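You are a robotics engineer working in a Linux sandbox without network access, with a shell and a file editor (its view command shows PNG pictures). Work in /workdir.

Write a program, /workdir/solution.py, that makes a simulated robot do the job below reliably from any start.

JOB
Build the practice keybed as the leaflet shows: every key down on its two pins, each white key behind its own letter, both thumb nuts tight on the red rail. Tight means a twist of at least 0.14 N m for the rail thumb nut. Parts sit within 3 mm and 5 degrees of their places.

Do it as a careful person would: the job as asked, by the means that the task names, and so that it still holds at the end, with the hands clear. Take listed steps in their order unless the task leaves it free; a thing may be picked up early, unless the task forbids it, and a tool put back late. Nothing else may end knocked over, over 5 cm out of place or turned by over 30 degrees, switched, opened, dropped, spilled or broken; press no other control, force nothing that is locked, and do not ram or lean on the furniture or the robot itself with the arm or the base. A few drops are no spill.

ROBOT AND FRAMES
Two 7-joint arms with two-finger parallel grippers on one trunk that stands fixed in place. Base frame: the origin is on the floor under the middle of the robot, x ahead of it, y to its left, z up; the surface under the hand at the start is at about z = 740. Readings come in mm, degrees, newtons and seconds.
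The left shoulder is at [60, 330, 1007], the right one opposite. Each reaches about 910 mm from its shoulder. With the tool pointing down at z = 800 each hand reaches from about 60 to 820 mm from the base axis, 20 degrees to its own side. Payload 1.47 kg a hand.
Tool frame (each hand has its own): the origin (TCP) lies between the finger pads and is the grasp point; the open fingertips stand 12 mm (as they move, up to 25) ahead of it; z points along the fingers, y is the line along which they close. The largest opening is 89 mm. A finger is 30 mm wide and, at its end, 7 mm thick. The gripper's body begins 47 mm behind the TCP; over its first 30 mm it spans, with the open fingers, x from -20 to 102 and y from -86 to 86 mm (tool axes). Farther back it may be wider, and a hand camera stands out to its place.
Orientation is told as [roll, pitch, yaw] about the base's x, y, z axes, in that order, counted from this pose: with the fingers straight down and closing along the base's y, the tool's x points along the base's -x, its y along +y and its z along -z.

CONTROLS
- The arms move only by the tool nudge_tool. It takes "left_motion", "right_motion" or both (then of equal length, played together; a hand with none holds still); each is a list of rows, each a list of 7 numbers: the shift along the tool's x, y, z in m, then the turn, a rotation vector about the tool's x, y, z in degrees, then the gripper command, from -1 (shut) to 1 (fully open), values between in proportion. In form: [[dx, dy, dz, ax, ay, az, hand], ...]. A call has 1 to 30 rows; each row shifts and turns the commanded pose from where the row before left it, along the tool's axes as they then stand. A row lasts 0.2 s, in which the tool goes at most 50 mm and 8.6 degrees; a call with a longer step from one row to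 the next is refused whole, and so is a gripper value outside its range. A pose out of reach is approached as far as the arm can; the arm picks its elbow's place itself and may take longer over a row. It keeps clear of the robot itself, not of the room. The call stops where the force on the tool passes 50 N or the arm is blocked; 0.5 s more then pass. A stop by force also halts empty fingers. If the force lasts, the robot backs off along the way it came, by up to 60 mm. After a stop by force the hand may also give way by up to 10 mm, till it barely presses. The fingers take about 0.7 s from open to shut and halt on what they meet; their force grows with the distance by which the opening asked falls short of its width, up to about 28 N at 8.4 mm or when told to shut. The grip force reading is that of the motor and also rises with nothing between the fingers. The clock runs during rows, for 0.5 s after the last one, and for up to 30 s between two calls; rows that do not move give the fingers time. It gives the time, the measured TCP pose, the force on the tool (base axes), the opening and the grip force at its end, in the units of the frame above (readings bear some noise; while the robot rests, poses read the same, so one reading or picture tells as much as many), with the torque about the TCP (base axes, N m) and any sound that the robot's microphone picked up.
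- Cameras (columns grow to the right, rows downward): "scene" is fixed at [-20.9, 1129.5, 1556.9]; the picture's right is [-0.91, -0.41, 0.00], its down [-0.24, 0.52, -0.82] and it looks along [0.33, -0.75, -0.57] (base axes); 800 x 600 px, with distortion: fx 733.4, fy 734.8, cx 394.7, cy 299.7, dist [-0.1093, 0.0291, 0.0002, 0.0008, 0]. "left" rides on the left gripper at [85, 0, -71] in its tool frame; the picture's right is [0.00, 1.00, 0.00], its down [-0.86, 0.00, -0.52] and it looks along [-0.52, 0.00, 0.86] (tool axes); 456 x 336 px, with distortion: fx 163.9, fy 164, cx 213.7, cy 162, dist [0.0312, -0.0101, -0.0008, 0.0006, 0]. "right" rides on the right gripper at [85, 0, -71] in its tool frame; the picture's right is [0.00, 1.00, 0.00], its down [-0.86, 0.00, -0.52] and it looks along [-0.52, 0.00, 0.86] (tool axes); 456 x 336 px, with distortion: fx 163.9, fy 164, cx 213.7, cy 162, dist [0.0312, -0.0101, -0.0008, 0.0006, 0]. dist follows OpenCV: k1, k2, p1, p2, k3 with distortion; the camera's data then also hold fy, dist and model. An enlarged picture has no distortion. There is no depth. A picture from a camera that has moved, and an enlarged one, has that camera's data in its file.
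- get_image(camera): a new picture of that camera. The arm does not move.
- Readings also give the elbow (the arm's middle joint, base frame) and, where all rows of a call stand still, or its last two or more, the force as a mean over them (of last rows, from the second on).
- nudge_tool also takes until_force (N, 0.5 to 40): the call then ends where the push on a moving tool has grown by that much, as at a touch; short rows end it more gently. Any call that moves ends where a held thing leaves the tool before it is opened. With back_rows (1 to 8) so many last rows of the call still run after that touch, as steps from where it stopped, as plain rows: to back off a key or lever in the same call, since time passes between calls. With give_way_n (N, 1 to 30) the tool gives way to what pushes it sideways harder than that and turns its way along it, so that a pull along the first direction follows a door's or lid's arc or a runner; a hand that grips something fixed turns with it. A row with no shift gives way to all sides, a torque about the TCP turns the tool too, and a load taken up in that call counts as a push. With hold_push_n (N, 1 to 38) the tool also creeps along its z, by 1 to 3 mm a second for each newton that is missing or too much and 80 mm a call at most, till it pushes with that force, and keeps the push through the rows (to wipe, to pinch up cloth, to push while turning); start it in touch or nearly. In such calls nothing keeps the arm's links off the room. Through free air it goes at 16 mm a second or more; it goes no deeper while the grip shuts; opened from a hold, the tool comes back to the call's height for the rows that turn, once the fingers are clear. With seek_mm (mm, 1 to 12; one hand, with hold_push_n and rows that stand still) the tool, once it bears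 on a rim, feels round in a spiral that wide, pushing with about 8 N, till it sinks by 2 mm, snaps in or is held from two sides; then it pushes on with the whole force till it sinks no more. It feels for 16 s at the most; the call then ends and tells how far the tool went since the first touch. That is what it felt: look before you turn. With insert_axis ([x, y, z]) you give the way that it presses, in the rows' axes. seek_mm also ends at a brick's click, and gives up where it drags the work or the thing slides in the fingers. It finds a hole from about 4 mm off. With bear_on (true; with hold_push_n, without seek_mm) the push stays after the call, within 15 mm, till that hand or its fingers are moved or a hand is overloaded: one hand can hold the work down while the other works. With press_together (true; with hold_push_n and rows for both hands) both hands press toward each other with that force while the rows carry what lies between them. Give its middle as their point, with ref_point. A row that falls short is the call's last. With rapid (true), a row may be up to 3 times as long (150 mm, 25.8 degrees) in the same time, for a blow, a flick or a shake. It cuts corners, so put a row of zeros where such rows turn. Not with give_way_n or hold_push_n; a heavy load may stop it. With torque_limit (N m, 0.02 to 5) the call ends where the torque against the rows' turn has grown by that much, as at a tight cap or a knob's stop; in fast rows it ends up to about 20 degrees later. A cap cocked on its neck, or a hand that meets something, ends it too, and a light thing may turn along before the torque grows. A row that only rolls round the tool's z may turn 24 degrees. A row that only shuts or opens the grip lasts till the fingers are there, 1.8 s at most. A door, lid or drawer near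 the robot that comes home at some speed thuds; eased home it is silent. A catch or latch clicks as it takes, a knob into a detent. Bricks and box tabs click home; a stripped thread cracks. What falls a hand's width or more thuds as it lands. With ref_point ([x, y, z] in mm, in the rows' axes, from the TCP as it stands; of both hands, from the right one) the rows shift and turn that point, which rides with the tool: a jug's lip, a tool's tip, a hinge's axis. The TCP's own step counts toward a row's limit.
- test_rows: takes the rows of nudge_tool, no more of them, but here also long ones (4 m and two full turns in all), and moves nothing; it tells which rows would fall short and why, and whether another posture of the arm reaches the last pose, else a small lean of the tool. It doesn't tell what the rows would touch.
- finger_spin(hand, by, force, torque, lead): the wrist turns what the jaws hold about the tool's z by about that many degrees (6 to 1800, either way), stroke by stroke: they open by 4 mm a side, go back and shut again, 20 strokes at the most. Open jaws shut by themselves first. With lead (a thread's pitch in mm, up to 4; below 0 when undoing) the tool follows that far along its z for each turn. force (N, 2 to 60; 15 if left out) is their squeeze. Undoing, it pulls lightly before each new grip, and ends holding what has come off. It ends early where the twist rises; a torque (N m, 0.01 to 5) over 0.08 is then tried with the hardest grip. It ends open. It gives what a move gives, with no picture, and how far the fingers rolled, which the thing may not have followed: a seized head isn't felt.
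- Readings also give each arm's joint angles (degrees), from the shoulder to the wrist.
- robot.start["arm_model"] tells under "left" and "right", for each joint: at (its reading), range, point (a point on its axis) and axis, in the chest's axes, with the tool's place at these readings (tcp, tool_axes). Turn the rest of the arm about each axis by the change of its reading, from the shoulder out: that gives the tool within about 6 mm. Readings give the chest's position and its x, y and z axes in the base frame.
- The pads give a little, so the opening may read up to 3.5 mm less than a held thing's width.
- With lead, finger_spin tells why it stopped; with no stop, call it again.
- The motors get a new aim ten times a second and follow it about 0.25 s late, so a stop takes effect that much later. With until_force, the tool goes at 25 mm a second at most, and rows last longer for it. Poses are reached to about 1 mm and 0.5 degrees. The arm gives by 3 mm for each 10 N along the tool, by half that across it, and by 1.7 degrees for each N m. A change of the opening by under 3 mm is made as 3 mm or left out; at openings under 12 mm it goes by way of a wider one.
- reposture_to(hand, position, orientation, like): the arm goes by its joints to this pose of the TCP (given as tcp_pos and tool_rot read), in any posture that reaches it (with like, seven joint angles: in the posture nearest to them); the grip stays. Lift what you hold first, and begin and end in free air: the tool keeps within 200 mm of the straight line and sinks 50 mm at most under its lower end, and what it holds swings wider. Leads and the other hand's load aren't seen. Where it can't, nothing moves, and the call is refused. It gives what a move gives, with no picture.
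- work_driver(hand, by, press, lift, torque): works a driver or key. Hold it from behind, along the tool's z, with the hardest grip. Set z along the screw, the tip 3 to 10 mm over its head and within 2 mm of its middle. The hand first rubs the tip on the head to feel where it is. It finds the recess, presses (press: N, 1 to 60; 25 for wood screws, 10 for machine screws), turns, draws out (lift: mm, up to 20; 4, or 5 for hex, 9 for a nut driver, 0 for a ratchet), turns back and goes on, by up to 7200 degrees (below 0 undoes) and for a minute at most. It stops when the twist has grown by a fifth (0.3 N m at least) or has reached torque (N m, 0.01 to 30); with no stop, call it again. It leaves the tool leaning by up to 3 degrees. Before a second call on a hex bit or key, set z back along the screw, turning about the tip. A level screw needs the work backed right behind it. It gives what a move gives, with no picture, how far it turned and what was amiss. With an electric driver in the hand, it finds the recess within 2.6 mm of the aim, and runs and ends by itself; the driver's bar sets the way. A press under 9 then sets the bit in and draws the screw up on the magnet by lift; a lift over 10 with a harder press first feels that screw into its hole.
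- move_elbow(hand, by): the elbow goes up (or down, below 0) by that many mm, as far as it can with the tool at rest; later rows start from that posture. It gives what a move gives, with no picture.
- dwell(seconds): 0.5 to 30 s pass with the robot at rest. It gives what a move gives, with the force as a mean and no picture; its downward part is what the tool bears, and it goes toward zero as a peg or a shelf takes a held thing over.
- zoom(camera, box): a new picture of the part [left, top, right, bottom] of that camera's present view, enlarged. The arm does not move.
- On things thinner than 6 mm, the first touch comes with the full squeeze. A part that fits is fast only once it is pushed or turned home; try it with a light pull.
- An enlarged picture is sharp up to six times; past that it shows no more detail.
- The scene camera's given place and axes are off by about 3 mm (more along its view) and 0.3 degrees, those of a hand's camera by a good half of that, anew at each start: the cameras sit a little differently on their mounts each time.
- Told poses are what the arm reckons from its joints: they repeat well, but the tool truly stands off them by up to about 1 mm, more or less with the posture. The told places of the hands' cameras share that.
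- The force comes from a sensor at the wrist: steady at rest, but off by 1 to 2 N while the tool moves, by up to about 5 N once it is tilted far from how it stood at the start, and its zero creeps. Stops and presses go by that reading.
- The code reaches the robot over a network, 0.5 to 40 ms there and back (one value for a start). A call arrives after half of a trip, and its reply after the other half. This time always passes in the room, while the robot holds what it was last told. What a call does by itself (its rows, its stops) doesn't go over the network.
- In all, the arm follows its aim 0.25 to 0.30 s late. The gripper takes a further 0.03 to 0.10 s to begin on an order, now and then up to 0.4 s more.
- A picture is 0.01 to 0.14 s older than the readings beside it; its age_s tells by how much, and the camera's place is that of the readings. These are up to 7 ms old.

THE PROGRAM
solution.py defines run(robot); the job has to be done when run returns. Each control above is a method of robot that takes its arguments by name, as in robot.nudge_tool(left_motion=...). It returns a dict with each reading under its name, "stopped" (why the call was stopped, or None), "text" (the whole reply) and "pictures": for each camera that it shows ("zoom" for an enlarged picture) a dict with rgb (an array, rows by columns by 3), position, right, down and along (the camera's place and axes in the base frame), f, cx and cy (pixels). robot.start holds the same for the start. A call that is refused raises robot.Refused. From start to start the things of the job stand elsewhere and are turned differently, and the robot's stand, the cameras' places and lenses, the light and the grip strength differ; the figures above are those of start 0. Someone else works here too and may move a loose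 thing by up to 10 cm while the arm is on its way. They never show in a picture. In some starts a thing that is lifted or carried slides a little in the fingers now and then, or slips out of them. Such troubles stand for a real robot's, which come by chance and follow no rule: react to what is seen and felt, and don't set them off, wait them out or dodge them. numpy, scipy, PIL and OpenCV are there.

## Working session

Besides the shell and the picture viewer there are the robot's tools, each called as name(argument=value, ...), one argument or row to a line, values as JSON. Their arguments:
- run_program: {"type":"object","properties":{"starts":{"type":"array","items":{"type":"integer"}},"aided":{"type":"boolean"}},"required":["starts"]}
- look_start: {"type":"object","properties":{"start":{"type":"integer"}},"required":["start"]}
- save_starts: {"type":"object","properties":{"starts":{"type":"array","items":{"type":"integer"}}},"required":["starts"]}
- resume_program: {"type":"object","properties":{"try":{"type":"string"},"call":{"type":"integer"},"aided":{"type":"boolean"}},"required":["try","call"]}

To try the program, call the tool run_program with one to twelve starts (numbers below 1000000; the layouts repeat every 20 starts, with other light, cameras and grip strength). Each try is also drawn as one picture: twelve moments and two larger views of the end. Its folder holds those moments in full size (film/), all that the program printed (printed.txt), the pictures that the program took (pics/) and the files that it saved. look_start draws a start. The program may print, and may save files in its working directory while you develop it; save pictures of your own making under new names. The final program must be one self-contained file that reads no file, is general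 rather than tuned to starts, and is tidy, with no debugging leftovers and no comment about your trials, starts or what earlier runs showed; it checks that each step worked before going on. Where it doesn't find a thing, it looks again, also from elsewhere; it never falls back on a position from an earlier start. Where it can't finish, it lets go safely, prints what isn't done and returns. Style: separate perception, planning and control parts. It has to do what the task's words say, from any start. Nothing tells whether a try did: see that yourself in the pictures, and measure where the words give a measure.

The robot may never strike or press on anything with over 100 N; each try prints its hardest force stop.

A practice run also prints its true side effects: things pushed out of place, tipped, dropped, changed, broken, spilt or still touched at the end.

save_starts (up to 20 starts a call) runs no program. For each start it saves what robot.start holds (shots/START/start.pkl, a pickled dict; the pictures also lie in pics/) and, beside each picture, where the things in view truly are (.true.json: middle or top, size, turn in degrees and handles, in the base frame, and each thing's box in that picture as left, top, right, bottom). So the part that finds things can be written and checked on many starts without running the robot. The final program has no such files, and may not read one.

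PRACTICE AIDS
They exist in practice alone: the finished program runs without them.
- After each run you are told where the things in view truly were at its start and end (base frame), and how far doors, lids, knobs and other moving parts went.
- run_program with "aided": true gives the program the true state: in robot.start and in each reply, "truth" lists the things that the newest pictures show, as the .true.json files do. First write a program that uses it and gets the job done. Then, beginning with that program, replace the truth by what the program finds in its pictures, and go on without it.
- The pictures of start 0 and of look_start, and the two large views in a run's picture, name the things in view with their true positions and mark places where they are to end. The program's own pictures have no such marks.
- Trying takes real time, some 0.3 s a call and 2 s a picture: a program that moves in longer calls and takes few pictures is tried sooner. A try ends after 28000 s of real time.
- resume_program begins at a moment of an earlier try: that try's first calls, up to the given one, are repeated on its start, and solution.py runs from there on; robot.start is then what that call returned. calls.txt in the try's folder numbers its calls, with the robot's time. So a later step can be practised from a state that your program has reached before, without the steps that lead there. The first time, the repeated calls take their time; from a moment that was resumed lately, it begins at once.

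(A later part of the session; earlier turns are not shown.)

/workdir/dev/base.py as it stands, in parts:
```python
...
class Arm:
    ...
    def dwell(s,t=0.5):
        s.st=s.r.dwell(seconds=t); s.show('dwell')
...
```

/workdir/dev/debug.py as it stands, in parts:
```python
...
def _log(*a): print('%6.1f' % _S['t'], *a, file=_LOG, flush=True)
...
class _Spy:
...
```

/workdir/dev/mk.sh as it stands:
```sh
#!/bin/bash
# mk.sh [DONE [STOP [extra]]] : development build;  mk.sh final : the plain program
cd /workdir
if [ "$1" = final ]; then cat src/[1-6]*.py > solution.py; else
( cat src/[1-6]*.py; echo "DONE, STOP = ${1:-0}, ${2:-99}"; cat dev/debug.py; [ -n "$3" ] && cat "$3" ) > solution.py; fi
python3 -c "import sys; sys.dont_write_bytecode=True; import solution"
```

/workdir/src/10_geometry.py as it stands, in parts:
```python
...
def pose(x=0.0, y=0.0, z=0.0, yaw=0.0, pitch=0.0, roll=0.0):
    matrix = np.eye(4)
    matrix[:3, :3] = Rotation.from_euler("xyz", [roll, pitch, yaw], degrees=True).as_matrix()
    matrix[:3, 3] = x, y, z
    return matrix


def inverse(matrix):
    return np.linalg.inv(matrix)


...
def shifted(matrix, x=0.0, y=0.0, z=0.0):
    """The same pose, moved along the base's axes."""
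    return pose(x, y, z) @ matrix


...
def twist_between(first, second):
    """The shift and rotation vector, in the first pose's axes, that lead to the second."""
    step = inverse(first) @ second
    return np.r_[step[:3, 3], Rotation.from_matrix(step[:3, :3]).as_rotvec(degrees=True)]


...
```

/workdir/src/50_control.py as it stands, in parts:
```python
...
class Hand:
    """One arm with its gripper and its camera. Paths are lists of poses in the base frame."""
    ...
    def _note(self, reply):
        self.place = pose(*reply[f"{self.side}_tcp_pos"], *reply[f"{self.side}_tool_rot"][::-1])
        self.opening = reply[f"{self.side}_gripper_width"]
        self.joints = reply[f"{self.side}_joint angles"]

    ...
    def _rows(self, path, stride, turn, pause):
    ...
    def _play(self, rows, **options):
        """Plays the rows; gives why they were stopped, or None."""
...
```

```bash
cd /workdir && cut -c1-260 runs/014_start5/log.txt | tail -n +231; echo ------; cut -c1-300 runs/014_start4/log.txt | head -70
```

```text
 525.9  grasp 33.9 of 34.0 [-0.2, 0.0, -0.2] #400
 540.2  probe left 0.0 (322.7 -42.6 907.8 | 44.7 0.2 0.5) [0.2, -0.1, -0.4] #406
 541.2  grasp 25.9 of 25.6 [0.0, -1.9, -0.3] #407
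 553.8  probe left 3.9 (366.1 -43.2 803.2 | 0.1 0.2 -5.3) [0.1, 0.1, 0.6] #413
 556.3 == right cheek block  (call 415, real 1037)
 556.3  pick right direct (387.6 -46.1 803.5 | 0.0 0.0 -5.0) open 44
 558.4  v79 item True 0.90 (377.8 -44.5 752.7 | -0.0 0.0 -5.3) from (377.7 -45.2 752.5 | 0.0 0.0 -5.0)
 561.5  probe left 0.0 (387.7 -45.7 804.1 | 0.1 0.2 -5.1) [-0.1, 0.1, -0.1] #420
 562.4  grasp 25.9 of 25.6 [-0.3, 0.2, 0.1] #421
 566.2  v80 held 0.89 (491.7 15.8 833.3 | -0.1 0.3 -2.2) diff (-0.3 -0.2 -0.5 | 0.0 -0.0 0.2)
 566.2  v80 frame True (486.2 124.6 753.3 | -0.2 0.2 -2.1) q0.87 s0.54
 568.1  v81 held 0.89 (493.0 15.7 832.0 | -0.1 0.2 -1.8) diff (-0.1 0.0 -0.0 | -0.0 -0.1 -0.0)
 568.1  v81 frame True (486.1 124.5 753.3 | -0.2 0.2 -2.0) q0.87 s0.54
 571.8  probe left 55.5 (504.4 16.1 876.8 | -0.2 -0.4 -2.5) [-0.4, 0.3, -0.1] #430
 572.9  v82 held 0.89 (492.7 15.4 831.7 | -0.4 0.0 -2.4) diff (0.2 -0.1 0.2 | 0.0 -0.1 -0.0)
 572.9  v82 frame True (486.2 124.6 753.4 | -0.2 0.2 -2.0) q0.85 s0.53
 574.9  v83 held 0.89 (493.3 16.4 832.0 | -0.4 -0.0 -1.9) diff (0.2 0.1 -0.2 | 0.0 -0.0 -0.0)
 574.9  v83 frame True (486.2 124.8 753.4 | -0.2 0.2 -2.0) q0.87 s0.54
 582.6  probe left 0.0 (503.4 15.8 821.1 | -0.2 0.5 -2.0) [0.0, 0.2, 1.5] #438
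 585.1  v84 frame True (486.0 124.9 753.4 | -0.1 0.2 -2.0) q0.84 s0.49
 585.1  v84 seated 0.91 (0.0 -0.1 -0.1 | 0.0 0.1 -0.0) d0.3
 585.1 == rail  (call 442, real 1095)
 589.6  pick left direct (335.6 109.6 781.1 | -0.0 0.0 88.1) open 38
 592.8  v85 item True 0.69 (335.3 130.0 753.2 | -0.0 -0.0 88.2) from (336.3 129.6 752.1 | -0.0 0.0 88.1)
 596.1  probe left 0.0 (334.0 109.5 782.0 | 0.0 0.0 88.4) [-0.3, 0.0, -0.2] #448
 597.2  grasp 19.9 of 20.0 [0.0, -0.3, 0.0] #449
 601.4  v86 held 0.81 (554.4 122.8 834.9 | 0.2 -0.1 87.8) diff (0.5 0.5 -0.1 | -0.0 -0.0 -0.1)
 601.4  v86 frame True (485.1 124.8 751.9 | -0.2 0.1 -1.9) q0.73 s0.88
 603.5  v87 held 0.80 (553.6 122.6 829.3 | 0.1 0.6 88.3) diff (0.3 0.0 -0.1 | -0.0 -0.0 0.0)
 603.5  v87 frame True (485.1 125.0 751.8 | -0.1 0.1 -1.9) q0.70 s0.86
 605.6  v88 held 0.79 (553.3 122.6 830.2 | 0.3 0.0 87.8) diff (-0.1 0.2 0.0 | -0.0 0.0 0.0)
 605.6  v88 frame True (485.0 124.9 752.0 | -0.1 0.1 -1.8) q0.72 s0.87
 609.1  probe left 24.1 (554.1 102.8 855.0 | -0.1 0.2 88.4) [-0.3, 0.2, 0.1] #461
 610.2  v89 held 0.86 (554.2 123.0 827.3 | 0.3 -0.2 88.4) diff (-0.7 -0.3 -2.3 | -0.0 -0.2 0.1)
 610.2  v89 frame True (484.8 125.2 751.4 | -0.1 0.1 -2.1) q0.65 s0.86
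 612.3  v90 held 0.83 (552.9 122.5 829.3 | 0.3 -0.2 87.9) diff (0.0 0.0 0.1 | -0.0 0.0 0.0)
 612.3  v90 frame True (484.7 125.0 751.7 | -0.1 0.0 -2.1) q0.69 s0.87
 614.5  v91 held 0.83 (553.1 122.3 830.1 | -0.1 0.1 87.9) diff (0.1 -0.1 0.1 | -0.0 -0.0 0.0)
 614.5  v91 frame True (485.0 124.8 752.0 | -0.1 0.0 -2.0) q0.70 s0.87
 618.2  probe left 21.2 (553.9 103.0 854.7 | 0.1 0.3 88.0) [-0.1, -0.1, -0.3] #472
 619.4  v92 held 0.83 (552.4 123.6 829.2 | -0.0 0.8 88.0) diff (0.3 0.4 -0.0 | -0.0 -0.0 0.0)
 619.4  v92 frame True (485.1 124.9 752.1 | -0.1 0.1 -1.9) q0.74 s0.87
 621.5  v93 held 0.85 (552.8 122.4 830.6 | 0.2 -0.2 88.1) diff (-0.2 -0.3 -0.0 | -0.0 -0.0 0.1)
 621.5  v93 frame True (485.2 124.7 752.1 | -0.2 0.1 -1.9) q0.74 s0.88
 623.6  v94 held 0.85 (552.3 123.1 829.5 | 0.1 -0.2 88.1) diff (0.1 -0.1 -0.0 | -0.0 -0.0 -0.0)
 623.6  v94 frame True (485.3 125.0 752.0 | -0.1 0.1 -1.9) q0.72 s0.88
 628.8  probe left 0.0 (552.5 102.2 834.1 | 0.1 0.6 88.0) [0.1, -0.1, 0.4] #483
 631.3  v95 frame True (484.7 125.0 751.5 | -0.1 0.1 -2.0) q0.83 s0.93
 631.3  v95 seated 0.94 (-0.6 0.3 0.2 | -0.0 -0.1 0.0) d0.9
 631.3 == left thumb nut  (call 487, real 1199)
 631.3  pick left direct (514.4 -162.3 780.6 | 0.0 -0.0 6.0) open 40
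 636.1  v96 item True 0.99 (513.7 -162.4 751.4 | 0.0 0.0 6.0) from (514.4 -162.3 751.6 | 0.0 -0.0 6.0)
 639.4  probe left 0.0 (513.6 -162.5 780.0 | -0.3 0.1 6.0) [0.0, 0.3, -0.1] #492
 640.3  grasp 23.1 of 21.6 [0.1, 0.0, 0.2] #493
 645.3  v97 held 0.87 (556.7 231.3 835.3 | 0.1 0.2 -1.8) diff (0.4 0.7 0.1 | -0.0 0.0 0.0)
 645.3  v97 frame True (485.7 124.7 752.0 | -0.2 0.1 -2.2) q0.80 s0.39
 647.4  v98 held 0.90 (558.9 231.3 829.9 | -0.1 -0.2 -2.3) diff (0.1 -0.1 -0.1 | 0.0 0.0 -0.0)
 647.4  v98 frame True (485.8 124.9 751.8 | -0.2 0.0 -2.1) q0.72 s0.37
 651.0  probe left 2.6 (557.4 230.6 849.2 | -0.1 -0.2 -2.4) [0.1, 0.1, 0.5] #502
 719.2   #503 finger_spin ['fingers rolled: 1060.0', 'strokes: 7']
 788.6   #505 finger_spin ['fingers rolled: 1090.0', 'strokes: 7']
 810.3   #507 finger_spin ['fingers rolled: 32.0', 'strokes: 3', 'stopped: the twist at the wrist rose to the torque asked for']
 811.8  v99 frame True (485.4 124.7 752.1 | 0.0 -0.1 -1.9) q0.81 s0.51
 811.8  v99 seated 0.91 (-0.3 -0.3 -0.1 | 0.0 -0.0 0.0) d0.4
 811.8 == right thumb nut  (call 510, real 1730)
 817.1  pick right direct (578.4 -164.6 780.6 | 0.0 -0.0 6.0) open 40
 820.6  v100 item True 0.99 (577.2 -165.1 752.0 | 0.0 -0.0 6.0) from (578.5 -164.6 751.6 | 0.0 -0.0 6.0)
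 823.9  probe left 0.0 (577.5 -165.5 780.4 | 0.0 0.0 6.0) [0.0, 0.1, 0.0] #516
 824.8  grasp 22.4 of 21.6 [0.0, -0.3, 0.1] #517
 828.8  v101 held 0.75 (549.1 14.9 837.9 | -0.1 -0.1 -1.9) diff (-1.0 -0.1 -0.5 | 0.0 0.0 0.0)
 828.8  v101 frame True (486.2 124.8 751.8 | -0.1 0.2 -1.8) q0.77 s0.37
 830.7  v102 held 0.85 (551.6 13.5 829.6 | 0.1 0.3 -1.9) diff (0.1 0.1 -0.0 | -0.0 0.0 -0.0)
 830.7  v102 frame True (486.0 124.8 752.0 | 0.0 -0.0 -2.0) q0.72 s0.33
 834.4  probe left 0.0 (552.0 14.1 849.5 | -0.1 -0.2 -1.9) [0.3, -0.5, 2.1] #526
 895.7   #527 finger_spin ['fingers rolled: 1170.0', 'strokes: 7']
 973.8   #529 finger_spin ['fingers rolled: 1024.0', 'strokes: 8', 'stopped: the twist at the wrist rose to the torque asked for']
 975.4  v103 frame True (484.1 124.5 751.4 | 0.0 -0.1 -1.6) q0.81 s0.56
 975.4  v103 seated 0.99 (0.4 0.2 -0.1 | -0.0 0.0 0.0) d0.5
 980.9 end, real 2137 {'nudge_tool': (303, 898), 'zoom': (197, 232), 'test_rows': (28, 33), 'finger_spin': (5, 843)}
------
   0.9 calib left True [2.04 0.76 2.79]
   1.9 calib right True [-0.03  1.06 -1.35]
   6.4  v3 frame True (420.7 171.9 751.6 | -0.1 -0.0 -0.9) q0.87 s1.00
   9.9  v4 frame True (420.8 171.7 751.7 | -0.1 -0.1 -0.9) q0.90 s1.00
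   9.9  v4 parts False  missing ['low C key', 'D key', 'B key', 'high C key', 'sharp', 'cheek block', 'thumb nut']
  19.0  v5 parts False  missing ['D key', 'high C key', 'sharp', 'cheek block', 'thumb nut']
  29.8  v6 parts False  missing ['D key', 'high C key', 'sharp', 'cheek block', 'thumb nut']
  29.8 leaflet (210.6 0.3 127.8 | 0.1 27.1 0.2) q0.92 s0.33
  29.8 == low C key  (call 26, real 64)
  38.1  pick left direct (330.9 407.1 785.6 | -0.0 0.0 -5.0) open 31
  40.5  v7 item True 0.99 (320.8 403.0 751.9 | 0.0 0.0 -5.0) from (320.6 403.3 751.6 | -0.0 0.0 -5.0)
  44.0  probe left 0.0 (331.2 407.2 785.7 | 0.1 0.2 -5.4) [0.1, -0.4, 0.0] #32
  45.2  grasp 12.9 of 12.9 [0.0, -0.5, 0.1] #33
  49.4  v8 held 0.92 (432.9 254.3 834.3 | 0.1 -0.5 -1.0) diff (-0.0 -0.4 0.2 | 0.0 -0.1 -0.2)
  49.4  v8 frame True (419.8 172.0 751.7 | -0.0 -0.1 -0.9) q0.96 s0.57
  52.3  v9 held 0.94 (431.2 254.0 804.9 | -0.1 -0.2 -0.9) diff (-0.0 0.2 0.0 | 0.0 -0.1 0.0)
  52.3  v9 frame True (419.9 172.1 751.8 | -0.1 -0.2 -0.9) q0.98 s0.51
  57.2  probe left 0.0 (441.8 258.7 809.3 | -0.1 0.3 -0.9) [-0.3, 0.1, 2.3] #43
  59.8  v10 frame True (419.9 172.1 751.9 | -0.0 -0.1 -0.9) q0.98 s0.55
  59.8  v10 seated 1.00 (-0.0 -0.3 -0.3 | 0.0 0.1 -0.1) d0.6
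  59.8 == D key  (call 47, real 106)
  62.5  v11 item True 0.96 (315.2 -0.5 751.7 | -0.1 0.0 -4.0) from (315.5 -0.6 751.7 | -0.1 0.0 -4.0)
  62.5  v11 item True 0.91 (487.4 -59.4 751.9 | -0.0 0.0 3.0) from (487.9 -59.5 751.8 | -0.0 -0.0 3.0)
  62.5  v11 item True 0.98 (320.7 347.2 751.5 | 0.0 0.0 -0.9) from (320.9 347.3 751.5 | 0.0 0.0 -0.9)
  62.5  v11 item True 0.94 (494.3 400.2 751.8 | 0.0 0.0 -4.8) from (493.6 400.5 751.7 | -0.0 -0.0 -5.0)
  62.5  v11 item True 0.89 (493.2 344.1 751.9 | 0.0 0.0 0.4) from (492.7 344.5 751.8 | 0.0 0.0 -0.1)
  62.5  v11 item True 0.88 (488.3 -3.4 751.9 | -0.0 0.0 -0.0) from (488.4 -3.7 751.8 | -0.0 0.0 -0.8)
  62.5  v11 item True 1.01 (271.1 174.1 751.7 | -0.0 0.0 89.1) from (271.3 174.1 751.7 | -0.0 -0.0 89.1)
  62.5  v11 item True 0.89 (518.3 -115.8 751.8 | -0.0 -0.0 -0.0) from (518.8 -115.9 751.7 | -0.0 -0.0 -0.0)
  62.5  v11 parts False  missing ['D key', 'high C key', 'sharp', 'cheek block', 'thumb nut']
  62.5  v11 parts True D key 0.65 (240.0 251.0 809.0 | -86.6 -0.4 89.2); high C key 0.73 (392.9 81.9 819.8 | 177.4 -0.1 -0.9); sharp 0.78 (471.9 10.7 772.8 | 2.2 5.4 -4.0) missing ['D key', 'cheek block']
  95.3  v12 item True 0.97 (320.0 347.5 751.7 | -0.0 0.0 -1.0) from (320.7 347.2 751.5 | 0.0 0.0 -0.9)
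  95.3  v12 item True 0.96 (297.8 518.5 751.7 | 0.0 -0.0 -178.4) from (297.5 518.6 751.6 | 0.0 -0.0 -178.4)
  95.3  v12 item True 1.00 (321.9 459.2 751.8 | 0.0 0.0 1.3) from (321.7 459.2 751.7 | 0.0 0.0 1.0)
  95.3  v12 item True 0.97 (494.6 456.5 751.8 | 0.0 0.0 -1.9) from (494.6 456.5 751.7 | 0.0 0.0 -2.1)
  95.3  v12 item True 0.90 (492.8 344.6 751.9 | 0.0 0.0 0.1) from (489.6 341.7 756.6 | 0.9 1.5 1.2)
  95.3  v12 parts False D key 0.65 (240.0 251.0 809.0 | -86.6 -0.4 89.2); cheek block 0.95 (581.7 551.9 748.4 | -6.4 4.5 31.8) missing ['D key', 'cheek block']
  95.3  v12 parts True D key 0.67 (234.6 351.0 811.0 | -87.9 0.2 90.2); cheek block 0.95 (585.7 553.5 743.5 | -5.6 3.7 32.0); cheek block 0.82 (559.5 544.8 774.0 | -5.8 8.4 30.6) missing []
  95.3  pick left RELAY (226.3 387.0 833.7 | -2.1 -0.2 -89.8) open 36
 123.3  v13 item True 0.64 (229.1 357.0 816.8 | -90.1 -4.4 89.1) from (234.6 351.0 811.0 | -87.9 0.2 90.2)
 126.9  probe left 0.0 (220.9 391.3 842.3 | 0.1 4.3 -91.0) [0.0, -0.5, -0.3] #63
 128.9 MISHAP the fingers did not close on the D key #65
 138.5  v14 item True 0.97 (320.0 347.2 751.8 | -0.0 0.0 -1.0) from (320.0 347.5 751.7 | -0.0 0.0 -1.0)
 138.5  v14 item True 0.96 (297.7 518.3 751.8 | -0.1 -0.0 -178.4) from (297.8 518.5 751.7 | 0.0 -0.0 -178.4)
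 138.5  v14 item True 1.00 (321.9 459.0 751.9 | 0.0 0.0 1.0) from (321.9 459.2 751.8 | 0.0 0.0 1.3)
 138.5  v14 parts False  missing ['D key']
 138.5  v14 parts True D key 0.82 (220.8 357.1 809.0 | 90.0 0.0 -90.4) missing []
 138.5 == D key  (call 71, real 288)
 138.5  pick left RELAY (211.5 321.2 831.5 | 0.0 0.0 -90.4) open 36
 161.6  v15 item True 0.84 (223.1 356.5 819.2 | 89.4 1.2 -90.5) from (220.8 357.1 809.0 | 90.0 0.0 -90.4)
 165.2  probe left 0.0 (213.6 320.7 841.2 | -0.7 0.9 -90.2) [-0.5, -0.4, -0.5] #77
 167.6 MISHAP the fingers did not close on the D key #79
 177.2  v16 item True 0.96 (320.1 346.8 751.8 | 0.0 0.0 -0.9) from (320.0 347.2 751.8 | -0.0 0.0 -1.0)
 177.2  v16 item True 0.93 (322.0 458.4 751.8 | 0.0 0.0 1.3) from (321.9 459.0 751.9 | 0.0 0.0 1.0)
 177.2  v16 parts False  missing ['D key']
 177.2  v16 parts True  missing ['D key']
 177.2 == D key  (call 85, real 352)
 192.5  v17 item True 0.97 (315.3 -0.7 751.9 | -0.1 0.0 -4.0) from (315.2 -0.5 751.7 | -0.1 0.0 -4.0)
 192.5  v17 item True 0.90 (487.6 -59.7 751.9 | -0.0 0.0 3.0) from (487.4 -59.4 751.9 | -0.0 0.0 3.0)
 192.5  v17 item True 0.98 (320.8 347.2 751.6 | 0.0 0.0 -0.9) from (320.1 346.8 751.8 | 0.0 0.0 -0.9)
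 192.5  v17 item True 0.95 (494.5 400.3 751.9 | 0.0 -0.0 -4.9) from (494.3 400.2 751.8 | 0.0 0.0 -4.8)
 192.5  v17 item True 0.74 (392.7 81.9 820.7 | 177.2 0.2 -1.1) from (392.9 81.9 819.8 | 177.4 -0.1 -0.9)
 192.5  v17 item True 0.88 (493.5 344.2 751.9 | 0.0 -0.0 0.3) from (492.8 344.6 751.9 | 0.0 0.0 0.1)
 192.5  v17 item True 0.99 (488.4 -3.4 752.0 | 0.1 -0.2 -0.1) from (488.3 -3.4 751.9 | -0.0 0.0 -0.0)
 192.5  v17 item True 0.79 (474.2 8.5 770.2 | 1.8 4.8 -3.5) from (471.9 10.7 772.8 | 2.2 5.4 -4.0)
 192.5  v17 item True 1.01 (271.2 173.9 751.9 | -0.0 0.0 89.1) from (271.1 174.1 751.7 | -0.0 0.0 89.1)
 192.5  v17 item False 0.00 (528.2 -127.8 751.9 | 0.0 0.0 6.0) from (528.2 -127.8 740.0 | -0.0 0.0 6.0)
 192.5  v17 parts False thumb nut 0.91 (498.8 -93.1 774.8 | 0.0 0.0 0.0); thumb nut 0.91 (518.2 -115.8 751.9 | -0.0 -0.0 -0.0) missing ['D key']
 192.5  v17 parts True D key 0.67 (383.1 170.2 786.0 | 90.0 0.0 87.9) missing []
 192.5  pick left RELAY (393.4 205.8 808.4 | -0.0 0.0 87.9) open 36
```

```bash
cd /workdir && cat /tmp/t1.py; cat /tmp/v3.py; ls runs/014_start4 runs/014_start4/v | head -80; ls shots | head -30
```

```text
exec(open('/workdir/dev/lib.py').read())
for f in sorted(glob.glob('runs/006_*/data.pkl')):
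    d=pickle.load(open(f,'rb')); T=d['truth']; fr=pose(*T[0]['centre'][:2],752,yaw=T[0]['yaw']+90); out=[]; t=time.time(); seen=set()
    for k in('survey_l','survey_r'):
        v=old_view(d[k])
        for it in detect(v,KINDS,[752],FRAME.solid.placed(fr)):
            c=carry(it.place,[0,0,it.kind.points[:,2].max()/2]); n=it.kind.name
            m=[(np.linalg.norm(c-x['centre']),i) for i,x in enumerate(T) if x['name'].replace(' piano','').replace('sharp key','sharp')==n.lower()]
            if m:
                e,i=min(m); seen.add(i) if e<12 else 0
                if e>5 or it.trust<.78 or abs(tilt(it.place)-T[i]['tilt'])>2: out.append('%s %.2f e%.0f t%.0f/%d'%(n,it.trust,e,tilt(it.place),T[i]['tilt']))
            elif it.trust<.9: out.append('%s %.2f %s'%(n,it.trust,(inverse(fr)@it.place)[:2,3].round()))
    print(f[9:-9],round(time.time()-t,1),'MISS',[x['name'] for i,x in enumerate(T) if i and i not in seen],out)
exec(open('/workdir/dev/resid.py').read())
run='014_start4'; K={k.name:k for k in KINDS}
L={6:[],11:[('D key','(240.0 251.0 809.0 | -86.6 -0.4 89.2)'),('high C key','(392.9 81.9 819.8 | 177.4 -0.1 -0.9)'),('sharp','(471.9 10.7 772.8 | 2.2 5.4 -4.0)')],15:[('D key','(223.1 356.5 819.2 | 89.4 1.2 -90.5)')],17:[('D key','(383.1 170.2 786.0 | 90.0 0.0 87.9)')]}
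ims=[]
for n,its in L.items():
    v=load_view(run,n); print(n,v.eye,v.axes[2]); ims.append(draw(v,[(K[k].shape,P(p),k) for k,p in its],s=1.6,label=str(n)))
sheet(ims,2,'/tmp/o.png')
runs/014_start4:
calls.txt
film
film.png
log.txt
pics
printed.txt
solution.py
v

runs/014_start4/v:
001.pkl
001.png
002.pkl
002.png
003.pkl
003.png
004.pkl
004.png
005.pkl
005.png
006.pkl
006.png
007.pkl
007.png
008.pkl
008.png
009.pkl
009.png
010.pkl
010.png
011.pkl
011.png
012.pkl
012.png
013.pkl
013.png
014.pkl
014.png
015.pkl
015.png
016.pkl
016.png
017.pkl
017.png
018.pkl
018.png
019.pkl
019.png
020.pkl
020.png
021.pkl
021.png
022.pkl
022.png
023.pkl
023.png
024.pkl
024.png
025.pkl
025.png
026.pkl
026.png
027.pkl
027.png
028.pkl
028.png
029.pkl
029.png
0
1
10
11
12
13
14
15
16
17
18
19
2
3
4
5
6
7
8
9
```

View /workdir/runs/014_start5/film.png

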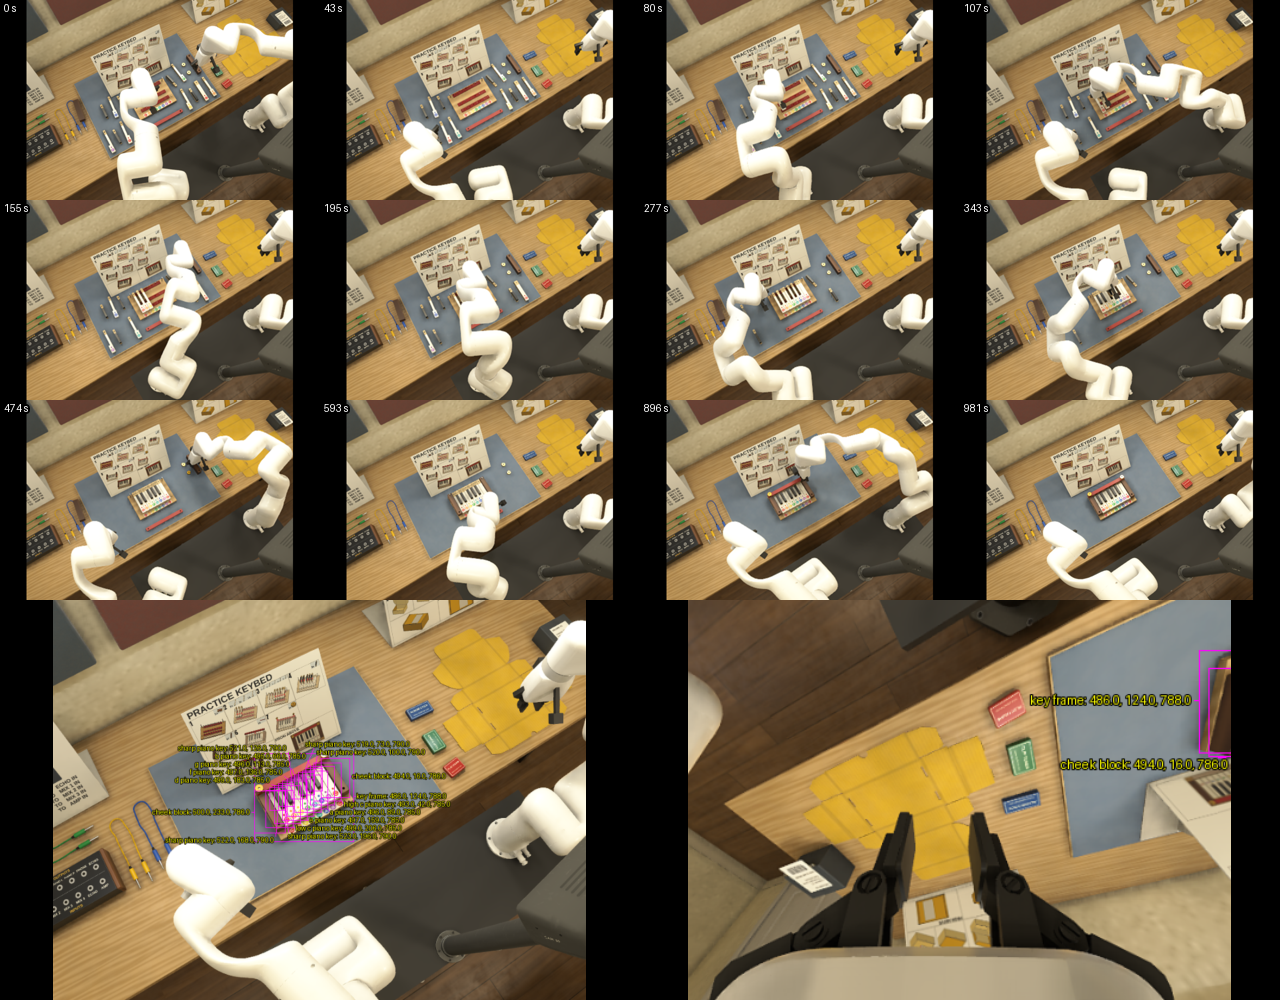

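```bash
cd /workdir && head -5 runs/014_start5/calls.txt | cut -c1-300; cat > dev/x_track.py <<'EOF'
def run(robot):
    _S['t0'] = _time.time(); spy = _Spy(robot)
    h = Hand(spy, 'left'); cmd = [h.place.copy()]
    def go(goal, stride=46, zeros=0, **o):
        real = h.place; h.place = cmd[0]
        rows = h._rows([goal], stride, 8.0, zeros); h.place = real
        h._play(rows, **o); cmd[0] = goal
    def err(tag):
        e = inverse(cmd[0]) @ h.place; t = twist_between(cmd[0], h.place); _log('%-16s' % tag, t)
    rng = np.random.default_rng(1)
    h.asked = 20
    for yaw in (0, 88, 0, 88):
        g = pose(500 + rng.normal() * 20, 120 + rng.normal() * 30, 900, yaw=yaw)
        go(shifted(g, x=-100, y=100)); err('far')
        go(g); err('arrive %d' % yaw)
        h._note(spy.dwell(seconds=1)); err('dwell 1')
        go(g); err('zero row')
        go(shifted(g, z=-6)); err('down 6')
        g = shifted(g, z=-6)
        for i in range(3):
            e = twist_between(cmd[0], h.place)
            g2 = cmd[0] @ inverse(inverse(g) @ h.place)
            go(g2); err('corr'); _log('       vs goal  ', twist_between(g, h.place))
        for i in range(3):
            go(shifted(cmd[0], z=-4), stride=2.5, until_force=5.); err('probe 4'); 
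        go(shifted(cmd[0], z=12), stride=7); err('up 12')
        go(shifted(cmd[0], z=-4), stride=1); err('slow 4')
        go(shifted(cmd[0], z=-4), stride=1); err('slow 4')
EOF
dev/mk.sh 0 99 dev/x_track.py
```

```text
1 0.8 s nudge_tool
2 0.9 s zoom
3 1.8 s nudge_tool
4 1.9 s zoom
5 4.6 s nudge_tool
```

run_program(
  starts=[5],
  aided=true,
)

```text
start 5: the program ran to its end; ended at 73 s after 56 calls; force stops 0; side effects: none; picture: runs/015_start5/film.png
truly, at the start (base frame, mm): key frame middle [485.0, 124.0, 788.0], turned -92.0 degrees; low c piano key middle [390.0, 358.0, 761.0], turned -96.0 degrees; d piano key middle [370.0, -214.0, 761.0], turned -91.0 degrees; e piano key middle [376.0, -46.0, 761.0], turned -95.0 degrees; f piano key middle [547.0, -108.0, 761.0], turned -88.0 degrees; g piano key middle [388.0, 302.0, 761.0], turned -92.0 degrees; a piano key middle [563.0, 352.0, 761.0], turned -96.0 degrees; b piano key middle [394.0, 470.0, 761.0], turned -91.0 degrees; high c piano key middle [372.0, -158.0, 761.0], turned -93.0 degrees; sharp piano key middle [561.0, 296.0, 766.0], turned -91.0 degrees; sharp piano key middle [392.0, 414.0, 766.0], turned -90.0 degrees; sharp piano key middle [565.0, 408.0, 766.0], turned -93.0 degrees; sharp piano key middle [374.0, -102.0, 766.0], turned -92.0 degrees; sharp piano key middle [521.0, -37.0, 766.0], turned 100.0 degrees; cheek block middle [653.0, 535.0, 759.0], turned 106.0 degrees; cheek block middle [543.0, -220.0, 769.0], turned -92.0 degrees
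truly, at the end (base frame, mm): key frame middle [485.0, 124.0, 788.0], turned -92.0 degrees; low c piano key middle [390.0, 358.0, 761.0], turned -96.0 degrees; d piano key middle [370.0, -214.0, 761.0], turned -91.0 degrees; e piano key middle [376.0, -46.0, 761.0], turned -95.0 degrees; f piano key middle [547.0, -108.0, 761.0], turned -88.0 degrees; g piano key middle [388.0, 302.0, 761.0], turned -92.0 degrees; a piano key middle [563.0, 352.0, 761.0], turned -96.0 degrees; b piano key middle [394.0, 470.0, 761.0], turned -91.0 degrees; high c piano key middle [372.0, -158.0, 761.0], turned -93.0 degrees; sharp piano key middle [561.0, 296.0, 766.0], turned -91.0 degrees; sharp piano key middle [392.0, 414.0, 766.0], turned -90.0 degrees; sharp piano key middle [565.0, 408.0, 766.0], turned -93.0 degrees; sharp piano key middle [374.0, -102.0, 766.0], turned -92.0 degrees; sharp piano key middle [521.0, -37.0, 766.0], turned 100.0 degrees; cheek block middle [653.0, 535.0, 759.0], turned 106.0 degrees; cheek block middle [543.0, -220.0, 769.0], turned -92.0 degrees
```

```bash
cd /workdir && cat runs/015_start5/log.txt | cut -c1-120
```

```text
   1.4 far              [-0.01 -0.35  0.    0.1   0.2  -0.  ]
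   3.0 arrive 0         [ 0.19 -0.25  0.2   0.1   0.2  -0.  ]
   4.5 dwell 1          [ 0.39 -0.45  0.4   0.1   0.1  -0.  ]
   5.2 zero row         [ 0.39 -0.45  0.3   0.1   0.2  -0.  ]
   6.2 down 6           [ 0.49 -0.45 -0.2   0.1   0.2  -0.  ]
   7.1 corr             [-0.42 -0.5  -0.3  -0.   -0.1  -0.  ]
   7.1        vs goal   [-0.91 -0.05 -0.1  -0.1  -0.3  -0.  ]
   8.1 corr             [ 0.37 -0.15 -0.3   0.1   0.1  -0.  ]
   8.1        vs goal   [ 0.79  0.35  0.    0.1   0.2  -0.  ]
   9.0 corr             [ 0.35 -0.69 -0.3  -0.   -0.2  -0.  ]
   9.0        vs goal   [-0.01 -0.55  0.   -0.1  -0.3  -0.  ]
  10.2 probe 4          [-0.05 -0.4   0.4  -0.   -0.2  -0.  ]
  11.3 probe 4          [-0.05 -0.5   0.3  -0.   -0.2  -0.  ]
  12.5 probe 4          [ 0.05 -0.39 -0.1  -0.   -0.1  -0.  ]
  13.6 up 12            [ 0.25 -0.39 -0.1  -0.1  -0.2  -0.  ]
  15.4 slow 4           [ 0.55 -0.5   0.4  -0.   -0.2  -0.  ]
  16.9 slow 4           [ 0.55 -0.49 -0.1  -0.   -0.2  -0.  ]
  19.9 far              [-0.51  0.09 -0.1   0.1  -0.2   0.3 ]
  21.4 arrive 88        [-0.58 -0.61 -0.1   0.1  -0.2   0.2 ]
  22.9 dwell 1          [-0.29 -0.4  -0.1   0.1  -0.2   0.2 ]
  23.7 zero row         [-0.29 -0.4  -0.1   0.1  -0.2   0.2 ]
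  24.6 down 6           [-0.07 -0.89  0.6   0.1  -0.2   0.2 ]
  25.6 corr             [ 0.1  -0.28  1.1  -0.2  -0.2  -0.1 ]
  25.6        vs goal   [ 0.17  0.62  0.5  -0.3   0.   -0.3 ]
  26.5 corr             [-0.29 -0.78  0.31  0.1   0.1   0.1 ]
  26.5        vs goal   [-0.39 -0.51 -0.8   0.3   0.3   0.2 ]
  27.5 corr             [-0.01 -0.27  0.7   0.1  -0.1   0.3 ]
  27.5        vs goal   [ 0.28  0.52  0.4   0.   -0.2   0.2 ]
  28.6 probe 4          [-0.11 -0.17  0.9   0.2  -0.1   0.3 ]
  29.8 probe 4          [-0.31 -0.18  0.3   0.1  -0.1   0.3 ]
  30.9 probe 4          [-0.21 -0.37  0.    0.1  -0.1   0.3 ]
  32.0 up 12            [-0.21 -0.28  0.8   0.1  -0.1   0.3 ]
  33.8 slow 4           [-0.   -0.47  0.9   0.1  -0.1   0.3 ]
  35.5 slow 4           [-0.1  -0.57  0.3   0.1  -0.1   0.3 ]
  38.5 far              [-0.41 -0.09  0.1  -0.3  -0.1   0.2 ]
  40.0 arrive 0         [ 0.59 -0.39  0.3  -0.3  -0.1   0.2 ]
  41.6 dwell 1          [ 0.29  0.01  0.3  -0.3  -0.1   0.2 ]
  42.3 zero row         [ 0.29  0.01  0.3  -0.3  -0.1   0.3 ]
  43.3 down 6           [ 0.39 -0.39  0.6  -0.3  -0.1   0.3 ]
  44.2 corr             [ 0.29 -0.48  1.2   0.1  -0.1   0.1 ]
  44.2        vs goal   [-0.11 -0.09  0.6   0.4  -0.   -0.2 ]
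  45.1 corr             [ 0.28 -0.18  0.7   0.1   0.2  -0.1 ]
  45.1        vs goal   [-0.01  0.31 -0.5   0.    0.3  -0.2 ]
  46.1 corr             [ 0.17  0.13  0.4  -0.2  -0.    0.2 ]
  46.1        vs goal   [-0.11  0.31 -0.3  -0.3  -0.2   0.3 ]
  47.2 probe 4          [ 0.67 -0.07 -0.01 -0.2   0.1   0.2 ]
  48.4 probe 4          [ 0.17  0.03  0.5  -0.2   0.1   0.2 ]
  49.5 probe 4          [ 0.57 -0.07 -0.01 -0.2  -0.    0.2 ]
  50.7 up 12            [ 0.17  0.03  0.6  -0.2  -0.    0.1 ]
  52.4 slow 4           [ 0.18  0.13  1.1  -0.2  -0.    0.2 ]
  54.2 slow 4           [-0.13  0.13  0.2  -0.2   0.1   0.2 ]
  57.1 far              [-0.02 -0.44  1.2  -0.    0.1   0.2 ]
  58.8 arrive 88        [-0.51 -0.56  0.3  -0.    0.1   0.1 ]
  60.4 dwell 1          [-0.22 -0.35  0.2  -0.    0.1   0.1 ]
  61.1 zero row         [-0.22 -0.35  0.2  -0.    0.1   0.1 ]
  62.0 down 6           [-0.13 -0.24  0.6   0.1   0.    0.1 ]
  63.0 corr             [-0.35 -0.59  1.3   0.1   0.1   0.2 ]
  63.0        vs goal   [-0.22 -0.35  0.7  -0.    0.1   0.1 ]
  63.9 corr             [-0.66 -1.04  0.7   0.1   0.2   0.3 ]
  63.9        vs goal   [-0.32 -0.45 -0.6  -0.    0.1   0.1 ]
  64.9 corr             [-0.42 -0.37  0.3  -0.1  -0.2  -0.1 ]
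  64.9        vs goal   [ 0.24  0.67 -0.4  -0.2  -0.4  -0.4 ]
  66.0 probe 4          [-0.61 -0.68  0.4  -0.1  -0.2  -0.1 ]
  67.2 probe 4          [-0.61 -0.58  0.8  -0.1  -0.2  -0.1 ]
  68.3 probe 4          [-0.62 -0.28  0.5  -0.1  -0.2  -0.1 ]
  69.5 up 12            [-0.33 -0.07  0.5  -0.1  -0.2  -0.1 ]
  71.2 slow 4           [-0.42 -0.37  0.9  -0.1  -0.2  -0.1 ]
  73.0 slow 4           [-0.61 -0.58  0.8  -0.1  -0.2  -0.1 ]
```

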